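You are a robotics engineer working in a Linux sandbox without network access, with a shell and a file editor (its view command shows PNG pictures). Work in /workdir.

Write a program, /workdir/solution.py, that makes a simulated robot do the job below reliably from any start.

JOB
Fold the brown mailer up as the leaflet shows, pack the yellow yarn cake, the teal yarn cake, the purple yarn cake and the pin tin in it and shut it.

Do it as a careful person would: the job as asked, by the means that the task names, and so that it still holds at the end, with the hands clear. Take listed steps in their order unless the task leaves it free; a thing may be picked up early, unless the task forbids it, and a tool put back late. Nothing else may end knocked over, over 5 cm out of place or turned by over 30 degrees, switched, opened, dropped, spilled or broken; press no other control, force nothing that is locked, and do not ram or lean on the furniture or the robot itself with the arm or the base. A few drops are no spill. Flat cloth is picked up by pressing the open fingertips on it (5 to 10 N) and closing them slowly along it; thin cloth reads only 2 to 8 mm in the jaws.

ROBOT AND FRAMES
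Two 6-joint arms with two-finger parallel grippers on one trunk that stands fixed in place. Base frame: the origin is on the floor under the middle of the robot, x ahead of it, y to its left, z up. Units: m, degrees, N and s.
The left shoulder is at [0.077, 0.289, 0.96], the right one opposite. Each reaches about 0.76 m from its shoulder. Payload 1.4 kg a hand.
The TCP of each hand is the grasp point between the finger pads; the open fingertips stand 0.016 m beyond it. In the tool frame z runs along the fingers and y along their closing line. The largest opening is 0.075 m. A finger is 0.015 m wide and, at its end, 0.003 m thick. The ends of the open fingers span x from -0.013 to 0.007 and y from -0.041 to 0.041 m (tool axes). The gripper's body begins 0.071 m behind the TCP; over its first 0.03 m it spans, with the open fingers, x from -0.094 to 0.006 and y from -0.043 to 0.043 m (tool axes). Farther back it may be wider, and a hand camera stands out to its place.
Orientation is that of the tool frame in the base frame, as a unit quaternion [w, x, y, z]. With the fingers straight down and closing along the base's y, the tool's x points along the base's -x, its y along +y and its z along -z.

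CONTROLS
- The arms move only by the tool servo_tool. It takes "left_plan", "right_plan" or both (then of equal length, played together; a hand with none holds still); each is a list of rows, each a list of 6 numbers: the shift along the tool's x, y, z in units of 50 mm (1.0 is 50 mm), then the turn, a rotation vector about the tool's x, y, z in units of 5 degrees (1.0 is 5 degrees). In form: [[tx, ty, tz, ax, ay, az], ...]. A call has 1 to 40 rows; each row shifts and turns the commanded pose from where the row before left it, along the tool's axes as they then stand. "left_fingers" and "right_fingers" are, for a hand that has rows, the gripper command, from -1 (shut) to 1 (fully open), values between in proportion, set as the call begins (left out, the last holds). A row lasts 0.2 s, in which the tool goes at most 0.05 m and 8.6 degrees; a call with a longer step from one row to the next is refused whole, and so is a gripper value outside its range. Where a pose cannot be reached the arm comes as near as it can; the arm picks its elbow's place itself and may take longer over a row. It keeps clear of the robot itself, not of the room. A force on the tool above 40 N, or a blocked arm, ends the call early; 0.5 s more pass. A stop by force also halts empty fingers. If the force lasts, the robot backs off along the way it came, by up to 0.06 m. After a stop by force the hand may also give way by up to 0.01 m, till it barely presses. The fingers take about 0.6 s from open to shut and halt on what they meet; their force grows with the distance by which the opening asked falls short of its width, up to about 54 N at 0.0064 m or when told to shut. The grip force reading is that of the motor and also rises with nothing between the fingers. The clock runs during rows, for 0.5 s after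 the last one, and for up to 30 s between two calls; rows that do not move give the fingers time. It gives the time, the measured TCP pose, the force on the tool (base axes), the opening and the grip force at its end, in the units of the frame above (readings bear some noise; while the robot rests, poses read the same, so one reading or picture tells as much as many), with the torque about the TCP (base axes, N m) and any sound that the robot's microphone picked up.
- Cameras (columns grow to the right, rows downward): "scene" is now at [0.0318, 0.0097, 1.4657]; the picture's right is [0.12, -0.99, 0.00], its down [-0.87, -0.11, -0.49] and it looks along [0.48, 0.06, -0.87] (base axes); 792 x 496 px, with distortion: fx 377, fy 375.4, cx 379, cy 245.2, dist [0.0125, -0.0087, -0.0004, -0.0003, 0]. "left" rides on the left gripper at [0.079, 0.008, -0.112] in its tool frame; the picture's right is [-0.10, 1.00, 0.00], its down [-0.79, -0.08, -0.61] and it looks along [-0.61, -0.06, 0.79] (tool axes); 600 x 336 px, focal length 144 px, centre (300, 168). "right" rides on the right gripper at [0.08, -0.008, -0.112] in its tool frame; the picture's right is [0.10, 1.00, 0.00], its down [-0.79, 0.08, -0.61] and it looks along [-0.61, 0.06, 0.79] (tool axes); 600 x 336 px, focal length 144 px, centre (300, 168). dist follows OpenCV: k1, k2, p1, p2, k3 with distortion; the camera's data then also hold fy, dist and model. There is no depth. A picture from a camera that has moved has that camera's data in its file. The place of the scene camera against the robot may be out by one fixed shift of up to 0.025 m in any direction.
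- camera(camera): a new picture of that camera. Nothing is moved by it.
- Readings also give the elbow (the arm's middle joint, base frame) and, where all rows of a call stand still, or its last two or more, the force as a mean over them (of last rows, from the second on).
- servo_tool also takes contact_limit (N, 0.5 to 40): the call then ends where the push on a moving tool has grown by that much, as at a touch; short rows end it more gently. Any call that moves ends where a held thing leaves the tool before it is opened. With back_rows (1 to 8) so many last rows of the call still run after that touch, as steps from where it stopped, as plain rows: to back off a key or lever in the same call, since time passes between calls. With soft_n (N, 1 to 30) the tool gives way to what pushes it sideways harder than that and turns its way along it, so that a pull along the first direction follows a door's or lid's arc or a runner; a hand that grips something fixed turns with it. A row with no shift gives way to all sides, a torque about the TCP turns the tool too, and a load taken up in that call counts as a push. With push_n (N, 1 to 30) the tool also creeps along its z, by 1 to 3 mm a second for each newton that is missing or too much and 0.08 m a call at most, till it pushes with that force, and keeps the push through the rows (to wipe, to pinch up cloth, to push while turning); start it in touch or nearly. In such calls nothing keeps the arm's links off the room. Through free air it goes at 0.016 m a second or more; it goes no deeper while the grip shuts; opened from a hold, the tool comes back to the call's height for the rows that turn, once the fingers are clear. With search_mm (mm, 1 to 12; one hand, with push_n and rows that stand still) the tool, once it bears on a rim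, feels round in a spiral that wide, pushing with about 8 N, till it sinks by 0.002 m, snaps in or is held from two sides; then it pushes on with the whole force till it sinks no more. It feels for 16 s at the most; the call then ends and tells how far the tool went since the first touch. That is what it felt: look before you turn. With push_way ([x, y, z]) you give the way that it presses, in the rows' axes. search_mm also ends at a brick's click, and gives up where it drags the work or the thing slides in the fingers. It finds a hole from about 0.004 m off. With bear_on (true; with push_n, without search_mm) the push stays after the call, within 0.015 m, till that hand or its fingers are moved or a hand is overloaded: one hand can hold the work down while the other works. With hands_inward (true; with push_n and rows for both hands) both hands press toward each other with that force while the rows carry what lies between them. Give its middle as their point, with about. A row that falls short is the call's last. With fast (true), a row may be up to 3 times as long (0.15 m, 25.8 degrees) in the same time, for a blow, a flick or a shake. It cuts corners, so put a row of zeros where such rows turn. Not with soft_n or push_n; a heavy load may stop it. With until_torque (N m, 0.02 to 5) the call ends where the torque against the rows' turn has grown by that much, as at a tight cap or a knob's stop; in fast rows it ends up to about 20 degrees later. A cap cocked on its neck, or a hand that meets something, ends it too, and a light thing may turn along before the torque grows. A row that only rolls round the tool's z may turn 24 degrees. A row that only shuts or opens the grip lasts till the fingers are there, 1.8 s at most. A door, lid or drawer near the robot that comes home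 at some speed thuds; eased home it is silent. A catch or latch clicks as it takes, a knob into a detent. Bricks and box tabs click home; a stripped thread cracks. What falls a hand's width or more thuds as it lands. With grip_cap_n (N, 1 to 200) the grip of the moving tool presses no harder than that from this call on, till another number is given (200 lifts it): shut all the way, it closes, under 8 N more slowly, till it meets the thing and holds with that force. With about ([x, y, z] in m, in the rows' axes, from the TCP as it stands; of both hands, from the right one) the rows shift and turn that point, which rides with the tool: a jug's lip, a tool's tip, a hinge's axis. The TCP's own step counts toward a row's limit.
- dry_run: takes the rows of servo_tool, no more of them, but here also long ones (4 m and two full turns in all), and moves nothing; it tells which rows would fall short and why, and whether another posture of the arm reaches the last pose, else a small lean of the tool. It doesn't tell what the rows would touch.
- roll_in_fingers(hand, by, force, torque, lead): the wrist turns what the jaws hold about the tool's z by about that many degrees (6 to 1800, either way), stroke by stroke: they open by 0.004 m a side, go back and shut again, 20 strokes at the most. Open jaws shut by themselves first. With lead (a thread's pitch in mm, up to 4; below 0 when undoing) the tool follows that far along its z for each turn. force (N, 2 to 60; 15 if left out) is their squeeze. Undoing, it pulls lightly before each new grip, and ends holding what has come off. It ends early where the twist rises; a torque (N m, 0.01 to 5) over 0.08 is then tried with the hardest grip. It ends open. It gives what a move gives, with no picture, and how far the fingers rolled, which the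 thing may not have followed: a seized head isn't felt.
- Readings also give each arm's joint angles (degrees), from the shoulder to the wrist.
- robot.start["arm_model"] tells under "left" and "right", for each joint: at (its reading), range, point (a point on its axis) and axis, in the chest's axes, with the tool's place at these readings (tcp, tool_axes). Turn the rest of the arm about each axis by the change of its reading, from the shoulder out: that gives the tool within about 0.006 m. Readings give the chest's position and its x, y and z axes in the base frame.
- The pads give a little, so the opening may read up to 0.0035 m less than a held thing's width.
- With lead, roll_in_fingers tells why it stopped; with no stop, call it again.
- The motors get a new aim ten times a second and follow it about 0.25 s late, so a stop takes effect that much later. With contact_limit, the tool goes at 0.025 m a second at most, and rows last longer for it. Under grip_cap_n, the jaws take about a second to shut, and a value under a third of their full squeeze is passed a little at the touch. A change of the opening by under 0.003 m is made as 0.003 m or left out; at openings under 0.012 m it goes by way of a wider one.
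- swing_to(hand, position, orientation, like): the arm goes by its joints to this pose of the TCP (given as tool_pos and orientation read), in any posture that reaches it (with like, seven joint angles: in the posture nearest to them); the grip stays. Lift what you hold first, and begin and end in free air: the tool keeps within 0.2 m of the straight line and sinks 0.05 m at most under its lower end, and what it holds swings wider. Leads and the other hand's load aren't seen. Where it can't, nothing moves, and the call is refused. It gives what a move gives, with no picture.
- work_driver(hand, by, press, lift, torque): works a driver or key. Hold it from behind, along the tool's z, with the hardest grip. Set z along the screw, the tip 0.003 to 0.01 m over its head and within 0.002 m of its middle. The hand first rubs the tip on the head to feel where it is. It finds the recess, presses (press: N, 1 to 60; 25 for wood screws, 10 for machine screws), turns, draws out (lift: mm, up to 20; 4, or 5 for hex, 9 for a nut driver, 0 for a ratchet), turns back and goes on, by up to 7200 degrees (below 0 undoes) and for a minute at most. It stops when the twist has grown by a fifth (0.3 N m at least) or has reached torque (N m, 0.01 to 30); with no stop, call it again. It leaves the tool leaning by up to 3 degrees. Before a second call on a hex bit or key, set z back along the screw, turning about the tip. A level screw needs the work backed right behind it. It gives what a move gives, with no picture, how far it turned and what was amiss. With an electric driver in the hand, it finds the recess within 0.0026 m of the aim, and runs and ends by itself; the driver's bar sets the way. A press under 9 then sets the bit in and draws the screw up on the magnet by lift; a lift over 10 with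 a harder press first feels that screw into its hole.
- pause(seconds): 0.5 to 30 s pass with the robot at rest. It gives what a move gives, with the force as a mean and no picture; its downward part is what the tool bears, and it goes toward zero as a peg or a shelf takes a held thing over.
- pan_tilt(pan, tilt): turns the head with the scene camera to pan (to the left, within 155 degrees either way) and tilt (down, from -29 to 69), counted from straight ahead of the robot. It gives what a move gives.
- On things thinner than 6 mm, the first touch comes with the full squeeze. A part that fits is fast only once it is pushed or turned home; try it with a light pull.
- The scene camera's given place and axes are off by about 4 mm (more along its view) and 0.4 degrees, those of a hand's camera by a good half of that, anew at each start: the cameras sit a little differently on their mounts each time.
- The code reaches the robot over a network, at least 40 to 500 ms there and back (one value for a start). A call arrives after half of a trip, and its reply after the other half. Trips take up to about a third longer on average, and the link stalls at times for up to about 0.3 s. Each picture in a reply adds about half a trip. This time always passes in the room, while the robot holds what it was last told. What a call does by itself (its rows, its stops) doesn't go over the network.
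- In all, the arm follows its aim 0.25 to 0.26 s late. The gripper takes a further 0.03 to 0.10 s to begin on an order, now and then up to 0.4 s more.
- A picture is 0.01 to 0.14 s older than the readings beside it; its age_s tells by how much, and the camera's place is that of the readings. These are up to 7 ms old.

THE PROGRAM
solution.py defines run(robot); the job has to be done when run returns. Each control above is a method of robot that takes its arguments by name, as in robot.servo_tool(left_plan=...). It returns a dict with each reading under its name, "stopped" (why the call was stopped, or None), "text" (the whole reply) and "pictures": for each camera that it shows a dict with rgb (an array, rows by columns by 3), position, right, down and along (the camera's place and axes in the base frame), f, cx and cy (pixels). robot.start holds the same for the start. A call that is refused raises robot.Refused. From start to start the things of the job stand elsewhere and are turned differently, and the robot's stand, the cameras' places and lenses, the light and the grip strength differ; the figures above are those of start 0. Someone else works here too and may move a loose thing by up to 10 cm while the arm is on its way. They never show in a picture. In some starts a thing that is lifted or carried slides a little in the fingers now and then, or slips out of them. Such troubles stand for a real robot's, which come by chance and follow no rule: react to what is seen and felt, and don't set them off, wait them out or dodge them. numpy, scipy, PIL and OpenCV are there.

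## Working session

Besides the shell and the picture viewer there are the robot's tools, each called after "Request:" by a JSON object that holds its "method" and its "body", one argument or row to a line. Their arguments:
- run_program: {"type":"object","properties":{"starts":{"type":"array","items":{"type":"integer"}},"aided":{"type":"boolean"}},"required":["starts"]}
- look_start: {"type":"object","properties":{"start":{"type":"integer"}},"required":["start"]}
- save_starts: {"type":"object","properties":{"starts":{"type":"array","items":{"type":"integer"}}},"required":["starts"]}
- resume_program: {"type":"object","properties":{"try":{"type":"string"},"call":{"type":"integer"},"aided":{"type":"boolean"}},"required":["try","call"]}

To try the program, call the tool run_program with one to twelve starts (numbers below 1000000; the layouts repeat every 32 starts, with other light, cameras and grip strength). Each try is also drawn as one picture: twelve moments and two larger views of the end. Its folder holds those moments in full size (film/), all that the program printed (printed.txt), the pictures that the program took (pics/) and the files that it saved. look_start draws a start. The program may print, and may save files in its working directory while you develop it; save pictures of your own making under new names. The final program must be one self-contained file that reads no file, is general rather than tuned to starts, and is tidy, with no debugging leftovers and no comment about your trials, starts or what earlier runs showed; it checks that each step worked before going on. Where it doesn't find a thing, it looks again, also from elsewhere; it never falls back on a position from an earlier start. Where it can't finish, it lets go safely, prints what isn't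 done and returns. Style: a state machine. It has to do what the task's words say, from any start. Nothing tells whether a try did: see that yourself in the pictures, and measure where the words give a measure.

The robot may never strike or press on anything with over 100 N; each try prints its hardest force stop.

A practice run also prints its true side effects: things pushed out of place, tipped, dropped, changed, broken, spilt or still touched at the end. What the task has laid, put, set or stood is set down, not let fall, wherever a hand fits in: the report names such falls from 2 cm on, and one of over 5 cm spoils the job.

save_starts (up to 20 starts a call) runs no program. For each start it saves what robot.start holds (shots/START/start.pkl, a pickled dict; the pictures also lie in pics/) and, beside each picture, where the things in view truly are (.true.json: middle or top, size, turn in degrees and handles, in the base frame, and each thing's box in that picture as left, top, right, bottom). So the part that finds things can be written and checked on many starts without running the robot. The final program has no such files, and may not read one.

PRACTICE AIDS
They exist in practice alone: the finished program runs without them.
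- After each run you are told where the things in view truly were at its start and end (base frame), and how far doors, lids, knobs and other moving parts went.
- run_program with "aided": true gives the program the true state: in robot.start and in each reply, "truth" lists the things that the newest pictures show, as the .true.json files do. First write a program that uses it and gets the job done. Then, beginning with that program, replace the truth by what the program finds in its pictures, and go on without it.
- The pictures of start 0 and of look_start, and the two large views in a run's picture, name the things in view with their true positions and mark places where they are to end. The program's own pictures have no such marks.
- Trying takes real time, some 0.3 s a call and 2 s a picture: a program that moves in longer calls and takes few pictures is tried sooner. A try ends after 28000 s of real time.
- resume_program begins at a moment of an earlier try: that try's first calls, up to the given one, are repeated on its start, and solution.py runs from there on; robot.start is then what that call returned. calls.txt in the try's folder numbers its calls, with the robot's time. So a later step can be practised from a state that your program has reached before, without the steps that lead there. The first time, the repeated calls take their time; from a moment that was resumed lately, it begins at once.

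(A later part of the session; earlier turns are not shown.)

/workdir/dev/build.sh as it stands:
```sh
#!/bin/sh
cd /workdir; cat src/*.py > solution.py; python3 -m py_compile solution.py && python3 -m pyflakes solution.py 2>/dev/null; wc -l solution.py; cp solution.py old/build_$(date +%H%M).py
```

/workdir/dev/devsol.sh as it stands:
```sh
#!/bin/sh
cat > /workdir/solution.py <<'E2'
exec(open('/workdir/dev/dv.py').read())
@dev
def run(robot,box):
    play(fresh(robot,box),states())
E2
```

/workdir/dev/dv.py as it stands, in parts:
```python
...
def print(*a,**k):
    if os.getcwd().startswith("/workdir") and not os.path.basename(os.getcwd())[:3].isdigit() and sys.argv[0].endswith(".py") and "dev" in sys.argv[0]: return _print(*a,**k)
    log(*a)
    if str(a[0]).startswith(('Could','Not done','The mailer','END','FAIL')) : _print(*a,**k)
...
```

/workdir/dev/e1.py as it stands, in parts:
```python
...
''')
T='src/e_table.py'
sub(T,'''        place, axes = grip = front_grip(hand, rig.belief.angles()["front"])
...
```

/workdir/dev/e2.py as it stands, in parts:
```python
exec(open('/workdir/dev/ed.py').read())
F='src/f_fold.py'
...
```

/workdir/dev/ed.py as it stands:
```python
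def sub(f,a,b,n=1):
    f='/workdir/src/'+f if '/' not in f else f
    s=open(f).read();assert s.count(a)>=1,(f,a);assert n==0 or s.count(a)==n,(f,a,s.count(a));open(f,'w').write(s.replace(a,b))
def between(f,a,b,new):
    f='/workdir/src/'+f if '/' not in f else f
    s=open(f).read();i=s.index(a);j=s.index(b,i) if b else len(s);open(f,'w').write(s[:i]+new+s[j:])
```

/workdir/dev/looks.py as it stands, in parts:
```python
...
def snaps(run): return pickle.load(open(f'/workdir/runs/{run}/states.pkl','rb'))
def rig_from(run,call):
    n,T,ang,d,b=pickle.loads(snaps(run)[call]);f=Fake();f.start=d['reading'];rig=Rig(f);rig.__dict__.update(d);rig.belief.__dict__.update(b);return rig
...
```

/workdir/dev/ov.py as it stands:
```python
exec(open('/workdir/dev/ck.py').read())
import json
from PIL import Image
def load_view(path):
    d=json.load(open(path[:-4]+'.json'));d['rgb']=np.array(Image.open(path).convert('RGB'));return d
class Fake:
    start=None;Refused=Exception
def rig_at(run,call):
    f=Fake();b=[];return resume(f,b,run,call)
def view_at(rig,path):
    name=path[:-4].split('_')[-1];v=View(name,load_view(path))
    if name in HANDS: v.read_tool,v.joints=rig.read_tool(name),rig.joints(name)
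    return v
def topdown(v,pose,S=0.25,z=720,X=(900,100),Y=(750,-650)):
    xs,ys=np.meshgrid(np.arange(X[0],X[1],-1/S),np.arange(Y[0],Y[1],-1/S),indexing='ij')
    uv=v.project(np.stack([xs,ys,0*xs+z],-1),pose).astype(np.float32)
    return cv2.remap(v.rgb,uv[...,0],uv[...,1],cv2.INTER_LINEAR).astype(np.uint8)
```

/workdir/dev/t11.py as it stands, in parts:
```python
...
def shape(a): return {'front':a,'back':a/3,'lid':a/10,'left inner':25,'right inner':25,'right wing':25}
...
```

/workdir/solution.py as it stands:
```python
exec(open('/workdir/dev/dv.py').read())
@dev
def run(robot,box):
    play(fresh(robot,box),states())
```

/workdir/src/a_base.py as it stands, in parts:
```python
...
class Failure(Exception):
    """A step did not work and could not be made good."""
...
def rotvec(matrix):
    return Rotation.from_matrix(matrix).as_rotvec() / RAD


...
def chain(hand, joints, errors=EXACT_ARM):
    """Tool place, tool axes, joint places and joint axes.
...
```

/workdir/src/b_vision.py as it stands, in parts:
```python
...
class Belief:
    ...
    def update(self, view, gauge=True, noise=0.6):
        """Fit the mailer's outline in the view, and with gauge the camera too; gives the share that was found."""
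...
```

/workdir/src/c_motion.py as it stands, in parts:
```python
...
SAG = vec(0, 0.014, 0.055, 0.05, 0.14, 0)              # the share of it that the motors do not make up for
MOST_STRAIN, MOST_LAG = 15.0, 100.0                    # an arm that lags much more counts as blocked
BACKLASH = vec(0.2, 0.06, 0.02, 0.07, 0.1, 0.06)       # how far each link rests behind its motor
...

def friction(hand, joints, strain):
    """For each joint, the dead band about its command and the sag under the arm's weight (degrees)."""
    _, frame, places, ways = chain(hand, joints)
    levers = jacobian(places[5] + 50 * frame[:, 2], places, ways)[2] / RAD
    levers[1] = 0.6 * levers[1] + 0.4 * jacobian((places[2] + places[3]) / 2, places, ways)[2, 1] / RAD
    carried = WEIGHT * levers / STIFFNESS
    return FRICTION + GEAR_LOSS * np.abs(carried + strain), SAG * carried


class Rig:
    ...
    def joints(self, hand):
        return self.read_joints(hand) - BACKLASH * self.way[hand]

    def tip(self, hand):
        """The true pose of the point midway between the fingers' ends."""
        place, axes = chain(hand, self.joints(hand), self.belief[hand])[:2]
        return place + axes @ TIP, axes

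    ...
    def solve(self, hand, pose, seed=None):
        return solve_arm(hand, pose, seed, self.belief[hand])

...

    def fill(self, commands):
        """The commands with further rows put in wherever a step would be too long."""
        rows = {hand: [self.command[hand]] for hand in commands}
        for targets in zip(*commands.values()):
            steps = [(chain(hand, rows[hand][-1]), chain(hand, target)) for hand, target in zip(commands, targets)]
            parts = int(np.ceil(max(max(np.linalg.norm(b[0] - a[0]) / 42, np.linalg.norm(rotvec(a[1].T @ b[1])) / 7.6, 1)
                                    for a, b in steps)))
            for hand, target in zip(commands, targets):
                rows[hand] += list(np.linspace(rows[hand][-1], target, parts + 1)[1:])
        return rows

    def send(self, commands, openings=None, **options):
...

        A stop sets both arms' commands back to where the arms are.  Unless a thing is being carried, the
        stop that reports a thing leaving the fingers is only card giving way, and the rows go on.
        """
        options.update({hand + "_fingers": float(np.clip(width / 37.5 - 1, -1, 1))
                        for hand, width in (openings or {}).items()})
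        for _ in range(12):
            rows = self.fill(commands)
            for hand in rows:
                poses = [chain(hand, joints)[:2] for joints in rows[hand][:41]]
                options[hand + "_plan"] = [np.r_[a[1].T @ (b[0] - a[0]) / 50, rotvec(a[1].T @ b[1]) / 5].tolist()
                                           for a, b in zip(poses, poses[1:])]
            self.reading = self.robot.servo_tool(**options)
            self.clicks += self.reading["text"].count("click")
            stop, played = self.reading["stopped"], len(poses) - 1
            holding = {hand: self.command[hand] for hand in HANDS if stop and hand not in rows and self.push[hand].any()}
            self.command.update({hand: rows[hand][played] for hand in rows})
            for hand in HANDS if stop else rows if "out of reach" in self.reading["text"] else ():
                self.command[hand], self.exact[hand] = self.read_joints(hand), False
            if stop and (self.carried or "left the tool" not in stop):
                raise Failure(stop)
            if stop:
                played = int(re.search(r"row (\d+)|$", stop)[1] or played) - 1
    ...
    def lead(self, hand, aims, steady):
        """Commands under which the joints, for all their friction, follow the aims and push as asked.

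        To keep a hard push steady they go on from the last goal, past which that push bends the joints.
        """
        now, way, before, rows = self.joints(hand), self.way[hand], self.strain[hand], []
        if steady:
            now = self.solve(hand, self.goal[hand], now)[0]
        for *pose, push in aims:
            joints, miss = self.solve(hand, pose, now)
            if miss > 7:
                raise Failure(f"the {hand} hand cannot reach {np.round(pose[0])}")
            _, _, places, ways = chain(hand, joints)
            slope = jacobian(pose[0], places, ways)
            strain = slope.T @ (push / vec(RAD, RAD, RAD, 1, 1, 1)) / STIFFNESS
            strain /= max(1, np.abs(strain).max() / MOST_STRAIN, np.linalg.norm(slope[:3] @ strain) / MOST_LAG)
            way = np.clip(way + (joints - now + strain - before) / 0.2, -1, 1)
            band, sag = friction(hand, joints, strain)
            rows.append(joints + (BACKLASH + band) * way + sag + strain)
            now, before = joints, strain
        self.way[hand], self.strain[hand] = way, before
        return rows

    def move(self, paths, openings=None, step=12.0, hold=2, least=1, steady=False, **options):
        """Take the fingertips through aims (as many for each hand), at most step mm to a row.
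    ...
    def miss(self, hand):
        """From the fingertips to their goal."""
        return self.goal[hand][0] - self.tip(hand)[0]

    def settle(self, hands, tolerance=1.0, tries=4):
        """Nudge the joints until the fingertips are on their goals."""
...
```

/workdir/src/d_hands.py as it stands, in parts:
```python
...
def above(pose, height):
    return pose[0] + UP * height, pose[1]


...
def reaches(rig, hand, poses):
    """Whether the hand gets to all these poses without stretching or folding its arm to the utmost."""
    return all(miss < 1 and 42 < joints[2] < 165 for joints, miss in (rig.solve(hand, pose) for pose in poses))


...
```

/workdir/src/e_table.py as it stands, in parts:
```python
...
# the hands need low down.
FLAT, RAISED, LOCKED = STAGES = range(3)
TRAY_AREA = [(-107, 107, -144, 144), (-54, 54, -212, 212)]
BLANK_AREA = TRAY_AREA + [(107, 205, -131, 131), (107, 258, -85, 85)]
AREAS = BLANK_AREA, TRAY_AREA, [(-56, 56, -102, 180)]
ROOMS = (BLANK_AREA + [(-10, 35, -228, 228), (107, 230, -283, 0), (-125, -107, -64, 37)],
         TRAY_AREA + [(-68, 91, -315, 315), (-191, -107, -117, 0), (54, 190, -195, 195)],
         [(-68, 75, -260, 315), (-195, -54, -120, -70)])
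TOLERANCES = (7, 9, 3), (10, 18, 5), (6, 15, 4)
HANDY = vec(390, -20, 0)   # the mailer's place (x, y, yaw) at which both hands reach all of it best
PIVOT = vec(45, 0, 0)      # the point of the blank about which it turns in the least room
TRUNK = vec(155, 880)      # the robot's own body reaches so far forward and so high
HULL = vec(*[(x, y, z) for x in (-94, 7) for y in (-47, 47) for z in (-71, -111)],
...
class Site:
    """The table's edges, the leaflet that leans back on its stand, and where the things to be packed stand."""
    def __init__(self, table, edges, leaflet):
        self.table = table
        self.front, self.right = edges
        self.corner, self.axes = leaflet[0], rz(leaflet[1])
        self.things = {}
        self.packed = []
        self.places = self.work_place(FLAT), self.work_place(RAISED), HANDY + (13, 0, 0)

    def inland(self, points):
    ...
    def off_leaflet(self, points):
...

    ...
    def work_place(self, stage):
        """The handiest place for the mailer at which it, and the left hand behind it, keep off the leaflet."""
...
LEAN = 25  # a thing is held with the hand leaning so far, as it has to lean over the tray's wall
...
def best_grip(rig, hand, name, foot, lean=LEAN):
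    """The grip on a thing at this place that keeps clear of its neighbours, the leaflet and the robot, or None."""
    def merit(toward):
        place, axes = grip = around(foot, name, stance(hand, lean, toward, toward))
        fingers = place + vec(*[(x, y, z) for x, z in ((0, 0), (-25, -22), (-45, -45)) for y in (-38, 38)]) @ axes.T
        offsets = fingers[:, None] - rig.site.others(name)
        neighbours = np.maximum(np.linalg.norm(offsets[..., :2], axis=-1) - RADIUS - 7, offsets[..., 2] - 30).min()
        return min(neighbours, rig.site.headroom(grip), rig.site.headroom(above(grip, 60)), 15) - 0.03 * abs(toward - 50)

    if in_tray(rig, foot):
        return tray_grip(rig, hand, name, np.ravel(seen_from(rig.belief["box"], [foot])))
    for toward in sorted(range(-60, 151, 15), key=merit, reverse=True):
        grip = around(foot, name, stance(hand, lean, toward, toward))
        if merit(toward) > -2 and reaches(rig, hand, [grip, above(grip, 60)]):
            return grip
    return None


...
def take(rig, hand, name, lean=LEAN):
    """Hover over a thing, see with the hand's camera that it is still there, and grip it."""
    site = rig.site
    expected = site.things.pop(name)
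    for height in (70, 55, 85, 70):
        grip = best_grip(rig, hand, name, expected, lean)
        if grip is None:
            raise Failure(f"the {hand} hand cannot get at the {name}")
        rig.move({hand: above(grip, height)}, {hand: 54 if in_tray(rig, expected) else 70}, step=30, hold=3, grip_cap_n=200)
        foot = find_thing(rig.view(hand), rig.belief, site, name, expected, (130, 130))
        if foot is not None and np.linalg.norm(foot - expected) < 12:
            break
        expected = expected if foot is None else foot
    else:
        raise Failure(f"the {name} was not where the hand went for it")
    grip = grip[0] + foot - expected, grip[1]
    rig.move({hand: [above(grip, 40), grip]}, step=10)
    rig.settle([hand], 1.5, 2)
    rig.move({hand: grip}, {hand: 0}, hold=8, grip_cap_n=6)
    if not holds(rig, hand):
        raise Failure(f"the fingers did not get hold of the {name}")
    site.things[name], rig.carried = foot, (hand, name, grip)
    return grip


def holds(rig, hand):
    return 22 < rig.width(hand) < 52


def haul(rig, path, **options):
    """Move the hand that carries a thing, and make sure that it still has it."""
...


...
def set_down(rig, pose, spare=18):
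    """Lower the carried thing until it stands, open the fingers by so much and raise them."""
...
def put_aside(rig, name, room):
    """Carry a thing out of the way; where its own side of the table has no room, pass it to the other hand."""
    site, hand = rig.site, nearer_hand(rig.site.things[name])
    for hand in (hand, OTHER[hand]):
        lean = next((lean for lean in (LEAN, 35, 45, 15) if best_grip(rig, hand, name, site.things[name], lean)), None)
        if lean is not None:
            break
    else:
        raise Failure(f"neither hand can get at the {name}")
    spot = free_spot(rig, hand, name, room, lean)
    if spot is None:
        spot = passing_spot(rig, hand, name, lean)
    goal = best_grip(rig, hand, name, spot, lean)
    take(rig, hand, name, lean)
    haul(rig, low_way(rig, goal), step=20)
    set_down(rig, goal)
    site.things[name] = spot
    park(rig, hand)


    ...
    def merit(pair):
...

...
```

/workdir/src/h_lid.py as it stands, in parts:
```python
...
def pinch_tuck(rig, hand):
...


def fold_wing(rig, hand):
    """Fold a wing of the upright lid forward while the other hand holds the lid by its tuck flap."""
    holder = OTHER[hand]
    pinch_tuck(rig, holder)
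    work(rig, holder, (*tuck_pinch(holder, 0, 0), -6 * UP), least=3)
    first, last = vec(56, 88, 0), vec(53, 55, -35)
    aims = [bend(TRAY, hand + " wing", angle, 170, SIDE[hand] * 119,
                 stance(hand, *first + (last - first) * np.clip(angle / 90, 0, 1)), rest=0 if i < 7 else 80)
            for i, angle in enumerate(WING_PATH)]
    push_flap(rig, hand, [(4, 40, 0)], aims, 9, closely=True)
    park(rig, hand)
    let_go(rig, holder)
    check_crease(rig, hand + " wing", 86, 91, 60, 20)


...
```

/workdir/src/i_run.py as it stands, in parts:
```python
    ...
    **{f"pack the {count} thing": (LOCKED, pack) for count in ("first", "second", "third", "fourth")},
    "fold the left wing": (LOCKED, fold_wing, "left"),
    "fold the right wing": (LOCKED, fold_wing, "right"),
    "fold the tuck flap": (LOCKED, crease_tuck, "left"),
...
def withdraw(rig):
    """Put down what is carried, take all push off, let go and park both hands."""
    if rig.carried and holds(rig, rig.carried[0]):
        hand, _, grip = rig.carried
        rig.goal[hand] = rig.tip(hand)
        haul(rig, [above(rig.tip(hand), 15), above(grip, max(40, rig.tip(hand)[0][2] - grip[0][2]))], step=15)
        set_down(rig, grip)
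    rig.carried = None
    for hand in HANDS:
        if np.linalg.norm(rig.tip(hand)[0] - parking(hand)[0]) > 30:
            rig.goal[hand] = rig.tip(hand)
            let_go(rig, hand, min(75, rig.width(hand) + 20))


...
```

```bash
cd /workdir; for s in 203 206 211 219; do echo == $s; sed -n '/fold the left wing/,$p' runs/144_start$s/log.txt | cut -c1-170; done
```

```text
== 203
[507] t1092 >> fold the left wing
  [536] box[409. -22.  -1.] e[-11.1   2.8   0.6] Lw:85/86
Could not fold the left wing: the left wing stands at 86 degrees only
  [537] box[409. -22.  -1.] e[-11.    2.7   0.6]
[537] t1152 >> fold the left wing
  [570] box[415. -21.  -1.] e[-9.8  2.7  0.6]
Could not fold the left wing: the left wing stands at 86 degrees only
  [571] box[415. -21.  -1.] e[-9.6  2.6  0.6] Rw:17/16
[571] t1217 >> fold the left wing
  [602] box[422. -20.  -1.] e[-10.1   3.    0.3]
  [603] box[422. -20.  -1.] e[-10.    2.9   0.3]
  [603] tow [412.  -17.1  -0.7] [403. -20.   0.]
  [618] box[411. -21.   0.] e[-10.3   3.3   0.7]
[618] t1309 >> fold the right wing
  [645] box[412. -21.   1.] e[-10.8   3.2  -0.1] Rw:89/89
  [646] box[412. -21.   1.] e[-10.9   3.2  -0. ]
[646] t1367 >> fold the tuck flap
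  [654] box[412. -18.   1.] e[-11.2   2.6  -0.4] back:90/90
  [671] box[408. -16.   2.] e[-10.5   3.1   0.4] tuck:?/63
  [674] close True lid:-0.2/1 tuck:63.3/62
[674] t1435 >> tuck the lid in
  [675] box[408. -16.   2.] e[-10.2   3.2   0.4]
  [678] close True lid:-0.2/1 tuck:63.3/62
  [679] box[408. -16.   2.] e[-10.2   3.1   0.4]
  [686] box[408. -18.   2.] e[-11.    2.7   0.5] tuck:63/62 Rr:91/90 Ri:90/90
   ![698] stopped in row 4 (left hand): the held thing left the tool; the commanded pose is now the measured one ['stopped in row 4 (left hand): the held thing left the t
   ![700] stopped in row 1 (left hand): the held thing left the tool; the commanded pose is now the measured one ['stopped in row 1 (left hand): the held thing left the t
   lower 2:5 2:5 3:2 3:-2 2:-8 2:1
  [720] box[411. -20.   2.] e[-10.9   2.6   0.2] Lw:89/86 lid:?/83 tuck:?/90
  [723] close True lid:91.3/87 tuck:88.1/90
[723] t1528 >> press the lid shut
The mailer is folded, packed and shut.
END call 723
== 206
[513] t1189 >> fold the left wing
   ![522] None ['the left forearm leant on something, up to 10 N']
  [540] box[418. -25.  -1.] e[-14.1   2.    0.4] Lw:88/88
  [541] box[418. -25.  -1.] e[-14.    2.    0.5]
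[541] t1251 >> fold the right wing
  [567] box[426. -28.   0.] e[-12.6   2.8  -0.4] Rw:89/90
  [568] box[426. -28.   0.] e[-12.6   2.8  -0.4]
  [568] tow [413.4 -25.2  -0.4] [403. -20.   0.]
  [581] box[416. -23.   0.] e[-13.    2.5  -0. ]
[581] t1342 >> fold the tuck flap
  [587] box[415. -23.   0.] e[-12.1   3.1  -0.2] back:90/90 Ri:89/90
  [605] box[414. -21.   1.] e[-12.9   1.9  -0.1] tuck:63/63 Rr:90/90
  [608] close True lid:-0.2/2 tuck:63.4/62
[608] t1413 >> tuck the lid in
  [609] box[414. -21.   1.] e[-12.9   1.9  -0.1] tuck:?/68
  [612] close True lid:-0.2/2 tuck:63.4/62
  [613] box[414. -21.   1.] e[-13.    1.9  -0.1] tuck:?/62
  [620] box[414. -20.   1.] e[-13.2   2.5  -0. ]
   lower 2:4 2:4 3:2 3:-0 2:-8 2:-1
  [651] box[421. -22.   1.] e[-12.5   2.4   0. ] lid:?/85 tuck:?/90
  [654] close True lid:91.3/91 tuck:88.2/90
[654] t1512 >> press the lid shut
The mailer is folded, packed and shut.
END call 654
== 211
[543] t1295 >> fold the left wing
  [575] box[394. -17.   0.] e[ 3.9 -1.8  0.4] Lw:89/88
  [576] box[394. -17.   0.] e[ 3.2 -1.7  0.4]
[576] t1366 >> fold the right wing
  [607] box[396. -16.   2.] e[ 3.8 -2.7 -0.1] Rw:85/87
  [608] box[396. -16.   2.] e[ 4.5 -2.7 -0.1]
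[608] t1437 >> fold the tuck flap
  [616] box[396. -16.   2.] e[ 4.4 -2.4 -0.4] Ri:90/90
  [634] box[396. -15.   2.] e[ 4.2 -2.4  0.5] Rr:89/90 lid:?/4 tuck:?/33
  [637] close True lid:2.9/5 tuck:58.7/63
[637] t1513 >> tuck the lid in
  [638] box[396. -15.   2.] e[ 3.4 -2.5  0.7] tuck:?/64
  [641] close True lid:2.9/5 tuck:58.7/62
  [642] box[396. -15.   2.] e[ 3.5 -2.2  0.7]
  [650] box[396. -14.   2.] e[ 2.  -1.8  0.3] lid:3/2 tuck:59/62
   lower 2:4 2:4 3:3 3:-3 2:-4 2:-3
  [680] box[392.  -9.   2.] e[ 2.5 -1.2  0.8] Ri:91/90 Rw:89/90 lid:?/30
  [683] close True lid:91.4/89 tuck:88.0/90
[683] t1615 >> press the lid shut
The mailer is folded, packed and shut.
END call 683
== 219
[542] t1268 >> fold the left wing
   ![550] None ['the left forearm leant on something, up to 6 N']
  [571] box[404. -17.  -1.] e[-1.9  0.8  0.6] Lw:87/86
Could not fold the left wing: the left wing stands at 86 degrees only
  [572] box[404. -17.  -1.] e[-1.9  0.9  0.6]
[572] t1334 >> fold the left wing
  [601] box[403. -18.  -1.] e[-1.8  1.   0.4] Lw:90/88 lid:?/0
  [602] box[403. -18.  -1.] e[-1.9  1.1  0.4]
[602] t1401 >> fold the right wing
  [630] box[403. -18.   0.] e[-1.6  0.6 -0.4] Rw:88/88
  [631] box[403. -18.   0.] e[-1.7  0.5 -0.4]
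[631] t1467 >> fold the tuck flap
  [639] box[403. -17.   0.] e[-1.6  0.5 -0.4] Ri:92/90
  [657] box[400. -13.   0.] e[-1.6  0.5  0.2] tuck:62/63 Rr:87/90
  [660] close True lid:0.6/2 tuck:62.2/62
[660] t1544 >> tuck the lid in
  [661] box[400. -13.   0.] e[-1.6  0.4  0.3] tuck:?/68
  [664] close True lid:0.6/2 tuck:62.2/62
  [665] box[400. -13.   0.] e[-1.6  0.4  0.3] tuck:?/62
  [673] box[400. -12.   0.] e[-1.6  0.6  0.2] back:91/90 Lw:?/91
   lower 2:4 2:5 3:3 3:-4 2:-7 2:1
  [702] box[406. -11.   1.] e[-1.8  1.4 -0.2] Lw:90/87 lid:?/33 tuck:?/57
  [705] close True lid:91.3/90 tuck:88.2/90
[705] t1645 >> press the lid shut
The mailer is folded, packed and shut.
END call 705
```

```bash
cd /workdir; grep -n "leant\|knock\|struck\|bump" runs/1[0-4]*/log.txt | cut -c1-150; cat > dev/t31.py <<'E'
exec(open('/workdir/dev/looks.py').read())
run=sys.argv[1];h=sys.argv[2]
for c in range(int(sys.argv[3]),int(sys.argv[4])):
    if c not in snaps(run): continue
    r=rig_from(run,c);s=Site.__new__(Site);s.__dict__.update(r.site);q=r.joints(h);at,R,pl,w=chain(h,q,r.belief[h]);p=at+R@TIP
    print(c,q.round(),'tip',p.round(),'J',*pl[2:].round(),'leaf',s.off_leaflet(pl[2:]).round(),round(s.off_leaflet(p+HULL@R.T).min()),vec(*r.reading[h+'_ft_force']))
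print(s.corner,rotvec(s.axes))
E
python3 dev/t31.py 144_start206 left 520 526;python3 dev/t31.py 144_start219 left 548 553; python3 dev/t31.py 144_start219 left 578 582
```

```text
runs/144_start206/log.txt:104:   ![522] None ['the left forearm leant on something, up to 10 N']
runs/144_start219/log.txt:114:   ![550] None ['the left forearm leant on something, up to 6 N']
520 [-23.   3. 104.  72.  89. -18.] tip [273. 405. 952.] J [  84.  310. 1221.] [ 317.  405. 1208.] [ 354.  419. 1135.] [ 317.  404. 1099.] leaf [612. 419. 348. 357.] 269 [-1.2 -0.6 -0.7]
521 [ 1. 52. 75. 47. 33.  7.] tip [483. 134. 844.] J [ 284.  292. 1120.] [ 515.  286. 1020.] [561. 285. 951.] [522. 257. 927.] leaf [389. 143.  66.  82.] -9 [-6.3 -0.5  3. ]
522 [ 6. 50. 80. 37. 33. 16.] tip [474.  92. 838.] J [ 278.  271. 1126.] [ 501.  246. 1012.] [553. 240. 948.] [516. 215. 921.] leaf [397. 148.  68.  81.] 0 [ 5.6  0.4 -1.3]
523 [ 6. 49. 84. 35. 33. 16.] tip [466.  97. 837.] J [ 273.  274. 1132.] [ 492.  251. 1011.] [545. 245. 947.] [507. 220. 919.] leaf [404. 154.  74.  88.] -3 [ 4.9 -0.1 -1.2]
524 [  6.  37. 105.  11.  38.  32.] tip [453. 100. 838.] J [ 235.  278. 1167.] [ 430.  258. 1010.] [497. 250. 961.] [468. 226. 924.] leaf [456. 205. 122. 123.] 27 [ 4.4  2.6 -1. ]
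[472.4 184.4 720.3] [ 0.  0. -4.]
548 [-22.   1. 106.  72.  92. -18.] tip [274. 404. 952.] J [  87.  308. 1223.] [ 319.  404. 1207.] [ 355.  419. 1134.] [ 318.  404. 1099.] leaf [626. 429. 358. 367.] 281 [-1.2 -0.1  0.9]
549 [-22.   1. 106.  72.  92. -18.] tip [274. 404. 952.] J [  87.  308. 1223.] [ 319.  404. 1207.] [ 355.  419. 1134.] [ 318.  404. 1099.] leaf [626. 429. 358. 367.] 281 [-0.2  0.6  1.1]
550 [ 2. 51. 78. 46. 35.  7.] tip [481. 137. 837.] J [ 291.  293. 1124.] [ 517.  288. 1014.] [561. 287. 944.] [522. 259. 921.] leaf [402. 153.  77.  95.] 6 [-4.1 -0.5  1.8]
551 [ 7. 49. 83. 35. 35. 16.] tip [475.  96. 838.] J [ 282.  273. 1132.] [ 501.  249. 1012.] [554. 243. 948.] [516. 218. 921.] leaf [413. 164.  84.  99.] 10 [ 4.3  0.8 -1. ]
552 [ 6. 47. 87. 34. 36. 15.] tip [466. 102. 837.] J [ 276.  276. 1139.] [ 492.  255. 1011.] [544. 250. 947.] [507. 224. 920.] leaf [422. 171.  92. 106.] 17 [ 4.9  0.6 -1. ]
[493.7 102.7 720.4] [ 0.   0.  -1.5]
578 [-22.   0. 108.  72.  91. -19.] tip [270. 403. 949.] J [  84.  307. 1223.] [ 315.  403. 1204.] [ 351.  418. 1131.] [ 314.  403. 1096.] leaf [629. 430. 359. 369.] 284 [ 2.3 -0.1  0.5]
579 [-22.   0. 108.  72.  91. -19.] tip [269. 403. 949.] J [  84.  307. 1223.] [ 315.  403. 1204.] [ 351.  418. 1131.] [ 314.  403. 1096.] leaf [629. 430. 359. 369.] 284 [1.5 1.4 0.1]
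580 [ 2. 51. 79. 45. 35.  6.] tip [479. 138. 835.] J [ 291.  293. 1124.] [ 516.  289. 1011.] [559. 288. 941.] [521. 260. 919.] leaf [402. 153.  77.  95.] 5 [-5.  -0.3  0.9]
581 [ 7. 49. 83. 36. 35. 15.] tip [474.  97. 838.] J [ 283.  274. 1132.] [ 502.  250. 1012.] [554. 245. 948.] [516. 220. 921.] leaf [413. 163.  84.  99.] 10 [ 4.8  0.8 -0.8]
[493.7 102.7 720.4] [ 0.   0.  -1.5]
```

```bash
cd /workdir; cat > dev/t32.py <<'E'
exec(open('/workdir/dev/looks.py').read())
for run in sys.argv[1:]:
    L=open(f'runs/{run}/log.txt').read();st=[(int(a),b) for a,b in re.findall(r'\[(\d+)\] t\d+ >> (.*)',L)];best={}
    for c in sorted(snaps(run)):
        r=rig_from(run,c)
        if not r.site: continue
        s=Site.__new__(Site);s.__dict__.update(r.site);name=[b for a,b in st if a<=c][-1]
        for h in HANDS:
            at,R,pl,w=chain(h,r.joints(h),r.belief[h]);p=at+R@TIP
            v=(round(s.off_leaflet(p+HULL@R.T).min()),round(s.off_leaflet(pl[2:]).min()),c,h)
            best[name]=min(best.get(name,v),v)
    print(run,{k:v for k,v in best.items() if v[0]<35 or v[1]<100})
E
python3 dev/t32.py 144_start206 144_start219 144_start203 144_start211
```

```text
144_start206 {'gauge the arms': (19, 95, 60, 'left'), 'gauge the arms at the work place': (27, 109, 84, 'left'), 'lift the left edge': (30, 103, 156, 'left'), 'fold the left ears in': (9, 105, 269, 'left'), 'fold the left wing': (-9, 66, 521, 'left')}
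144_start219 {'gauge the arms': (6, 103, 78, 'left'), 'fold the left ears in': (21, 119, 282, 'left'), 'fold the left wing': (5, 77, 580, 'left')}
144_start203 {'gauge the arms': (10, 93, 68, 'left')}
144_start211 {}
```

```bash
cd /workdir; for f in c_motion e_table h_lid i_run; do cp src/$f.py old/${f}_0330.py; done; python3 - <<'E'
exec(open('/workdir/dev/ed.py').read())
f='src/c_motion.py'
sub(f,'MOST_STRAIN, MOST_LAG = 15.0, 100.0 ','MOST_STRAIN, MOST_LAG = 15.0, 102.0 ')
sub(f,'''            strain /= max(1, np.abs(strain).max() / MOST_STRAIN, np.linalg.norm(slope[:3] @ strain) / MOST_LAG)
''','''            strain /= max(1, np.abs(strain).max() / MOST_STRAIN)
''')
sub(f,'''            rows.append(joints + (BACKLASH + band) * way + sag + strain)
''','''            ahead = (BACKLASH + band) * way + sag + strain
            rows.append(joints + ahead / max(1, np.linalg.norm(slope[:3] @ ahead) / MOST_LAG))
''')
sub(f,'''def friction(hand, joints, strain):''','''def plan(hand, commands):
    """The servo's rows that lead from each set of joint angles to the next."""
    poses = [chain(hand, joints)[:2] for joints in commands]
    return [np.r_[a[1].T @ (b[0] - a[0]) / 50, rotvec(a[1].T @ b[1]) / 5].tolist() for a, b in zip(poses, poses[1:])]


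def friction(hand, joints, strain):''')
sub(f,'''            for hand in rows:
                poses = [chain(hand, joints)[:2] for joints in rows[hand][:41]]
                options[hand + "_plan"] = [np.r_[a[1].T @ (b[0] - a[0]) / 50, rotvec(a[1].T @ b[1]) / 5].tolist()
                                           for a, b in zip(poses, poses[1:])]
            self.reading = self.robot.servo_tool(**options)
''','''            plans = {hand + "_plan": plan(hand, rows[hand][:41]) for hand in rows}
            self.reading = self.robot.servo_tool(**plans, **options)
''')
sub(f,'''self.reading["stopped"], len(poses) - 1''','''self.reading["stopped"], min(map(len, plans.values()))''')
sub(f,'''    def fill(self, commands):''','''    def permits(self, hand, first, last):
        """Whether the robot's own check lets the hand go to the first pose and on to the last."""
        first, last = (self.solve(hand, pose)[0] for pose in (first, last))
        rows = plan(hand, [*np.linspace(self.command[hand], first, 5), (first + last) / 2, last])
        return "fall short" not in self.robot.dry_run(**{hand + "_plan": rows})["text"]

    def fill(self, commands):''')
f='src/e_table.py'
sub(f,'''        if merit(toward) > -2 and reaches(rig, hand, [grip, above(grip, 60)]):
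            return grip''','''        if (merit(toward) > -2 and reaches(rig, hand, [grip, above(grip, 60)])
                and rig.permits(hand, above(grip, 60), (grip[0] - (5, 0, 5), grip[1]))):
            return grip''')
sub(f,'''    rig.settle([hand], 1.5, 2)
    rig.move({hand: grip}, {hand: 0}, hold=8, grip_cap_n=6)
''','''    rig.settle([hand], 1.5, 2)
    if np.linalg.norm(rig.miss(hand)) > 7:
        raise Failure(f"the fingers did not get down round the {name}")
    rig.move({hand: grip}, {hand: 0}, hold=8, grip_cap_n=6)
''')
sub(f,'for lean in (LEAN, 35, 45, 15) if','for lean in (LEAN, 35, 45, 15, -15) if')
sub(f,'FLAT, RAISED, LOCKED = STAGES = range(3)','FLAT, RAISED, LOCKED, PACKED = STAGES = range(4)')
sub(f,'AREAS = BLANK_AREA, TRAY_AREA, [(-56, 56, -102, 180)]','AREAS = BLANK_AREA, TRAY_AREA, [(-56, 56, -102, 180)], [(-56, 56, -102, 102)]')
sub(f,'''(-195, -54, -120, -70)])
TOLERANCES = (7, 9, 3), (10, 18, 5), (6, 15, 4)''','''(-195, -54, -120, -70)],
         AREAS[PACKED])
TOLERANCES = (7, 9, 3), (10, 18, 5), (6, 15, 4), (9, 15, 4)''')
sub(f,'''TRUNK = vec(155, 880) ''','''WRIST = vec(157, 305, 231)  # where the left wrist gets, in the box frame, when that hand folds the lid's wing
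TRUNK = vec(155, 880) ''')
sub(f,'''        self.places = self.work_place(FLAT), self.work_place(RAISED), HANDY + (13, 0, 0)
''','''        locked = HANDY + (13, 0, 0)
        crowding = np.clip(100 - self.off_leaflet(locked + WRIST + UP * table), 0, 36)
        self.places = self.work_place(FLAT), self.work_place(RAISED), locked, locked - (1.22 * crowding, 0, 0)
''')
f='src/h_lid.py'
sub(f,'''    holder = OTHER[hand]
    pinch_tuck(rig, holder)''','''    holder, least = OTHER[hand], 86 if rig.shape.get(hand + " wing", 0) < 75 else 82
    pinch_tuck(rig, holder)''')
sub(f,'''hand + " wing", 86, 91''','''hand + " wing", least, 91''')
f='src/i_run.py'
sub(f,'(LOCKED, fold_wing, "left")','(PACKED, fold_wing, "left")')
sub(f,'(LOCKED, fold_wing, "right")','(PACKED, fold_wing, "right")')
sub(f,'''    if rig.carried and holds(rig, rig.carried[0]):
        hand, _, grip = rig.carried
        rig.goal[hand] = rig.tip(hand)
        haul(rig, [above(rig.tip(hand), 15), above(grip, max(40, rig.tip(hand)[0][2] - grip[0][2]))], step=15)
        set_down(rig, grip)
    rig.carried = None
''','''    try:
        if rig.carried and holds(rig, rig.carried[0]):
            hand, _, grip = rig.carried
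            rig.goal[hand] = rig.tip(hand)
            haul(rig, [above(rig.tip(hand), 15), above(grip, max(40, rig.tip(hand)[0][2] - grip[0][2]))], step=15)
            set_down(rig, grip)
    finally:
        rig.carried = None
''')
E
sed -n 5,20p src/e_table.py; cat dev/ed.py
```

```text
# Areas in the box frame (x from, x to, y from, y to) for each stage of the mailer: its own, and with what
# the hands need low down.
FLAT, RAISED, LOCKED, PACKED = STAGES = range(4)
TRAY_AREA = [(-107, 107, -144, 144), (-54, 54, -212, 212)]
BLANK_AREA = TRAY_AREA + [(107, 205, -131, 131), (107, 258, -85, 85)]
AREAS = BLANK_AREA, TRAY_AREA, [(-56, 56, -102, 180)], [(-56, 56, -102, 102)]
ROOMS = (BLANK_AREA + [(-10, 35, -228, 228), (107, 230, -283, 0), (-125, -107, -64, 37)],
         TRAY_AREA + [(-68, 91, -315, 315), (-191, -107, -117, 0), (54, 190, -195, 195)],
         [(-68, 75, -260, 315), (-195, -54, -120, -70)],
         AREAS[PACKED])
TOLERANCES = (7, 9, 3), (10, 18, 5), (6, 15, 4), (9, 15, 4)
HANDY = vec(390, -20, 0)   # the mailer's place (x, y, yaw) at which both hands reach all of it best
PIVOT = vec(45, 0, 0)      # the point of the blank about which it turns in the least room
WRIST = vec(157, 305, 231)  # where the left wrist gets, in the box frame, when that hand folds the lid's wing
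TRUNK = vec(155, 880)      # the robot's own body reaches so far forward and so high
HULL = vec(*[(x, y, z) for x in (-94, 7) for y in (-47, 47) for z in (-71, -111)],
def sub(f,a,b,n=1):
    f='/workdir/src/'+f if '/' not in f else f
    s=open(f).read();assert s.count(a)>=1,(f,a);assert n==0 or s.count(a)==n,(f,a,s.count(a));open(f,'w').write(s.replace(a,b))
def between(f,a,b,new):
    f='/workdir/src/'+f if '/' not in f else f
    s=open(f).read();i=s.index(a);j=s.index(b,i) if b else len(s);open(f,'w').write(s[:i]+new+s[j:])
```

```bash
cd /workdir; python3 - <<'E'
exec(open('/workdir/dev/ed.py').read())
f='src/e_table.py'
between(f,'HANDY = vec(390','HULL = vec','''HANDY = vec(390, -20, 0)    # the mailer's place (x, y, yaw) at which both hands reach all of it best
PIVOT = vec(45, 0, 0)       # the point of the blank about which it turns in the least room
WRIST = vec(157, 305, 231)  # where the left wrist gets, in the box frame, when that hand folds the lid's wing
TRUNK = vec(155, 880)       # the robot's own body reaches so far forward and so high
''')
E
sh dev/build.sh; sh dev/devsol.sh
```

```text
1995 solution.py
```

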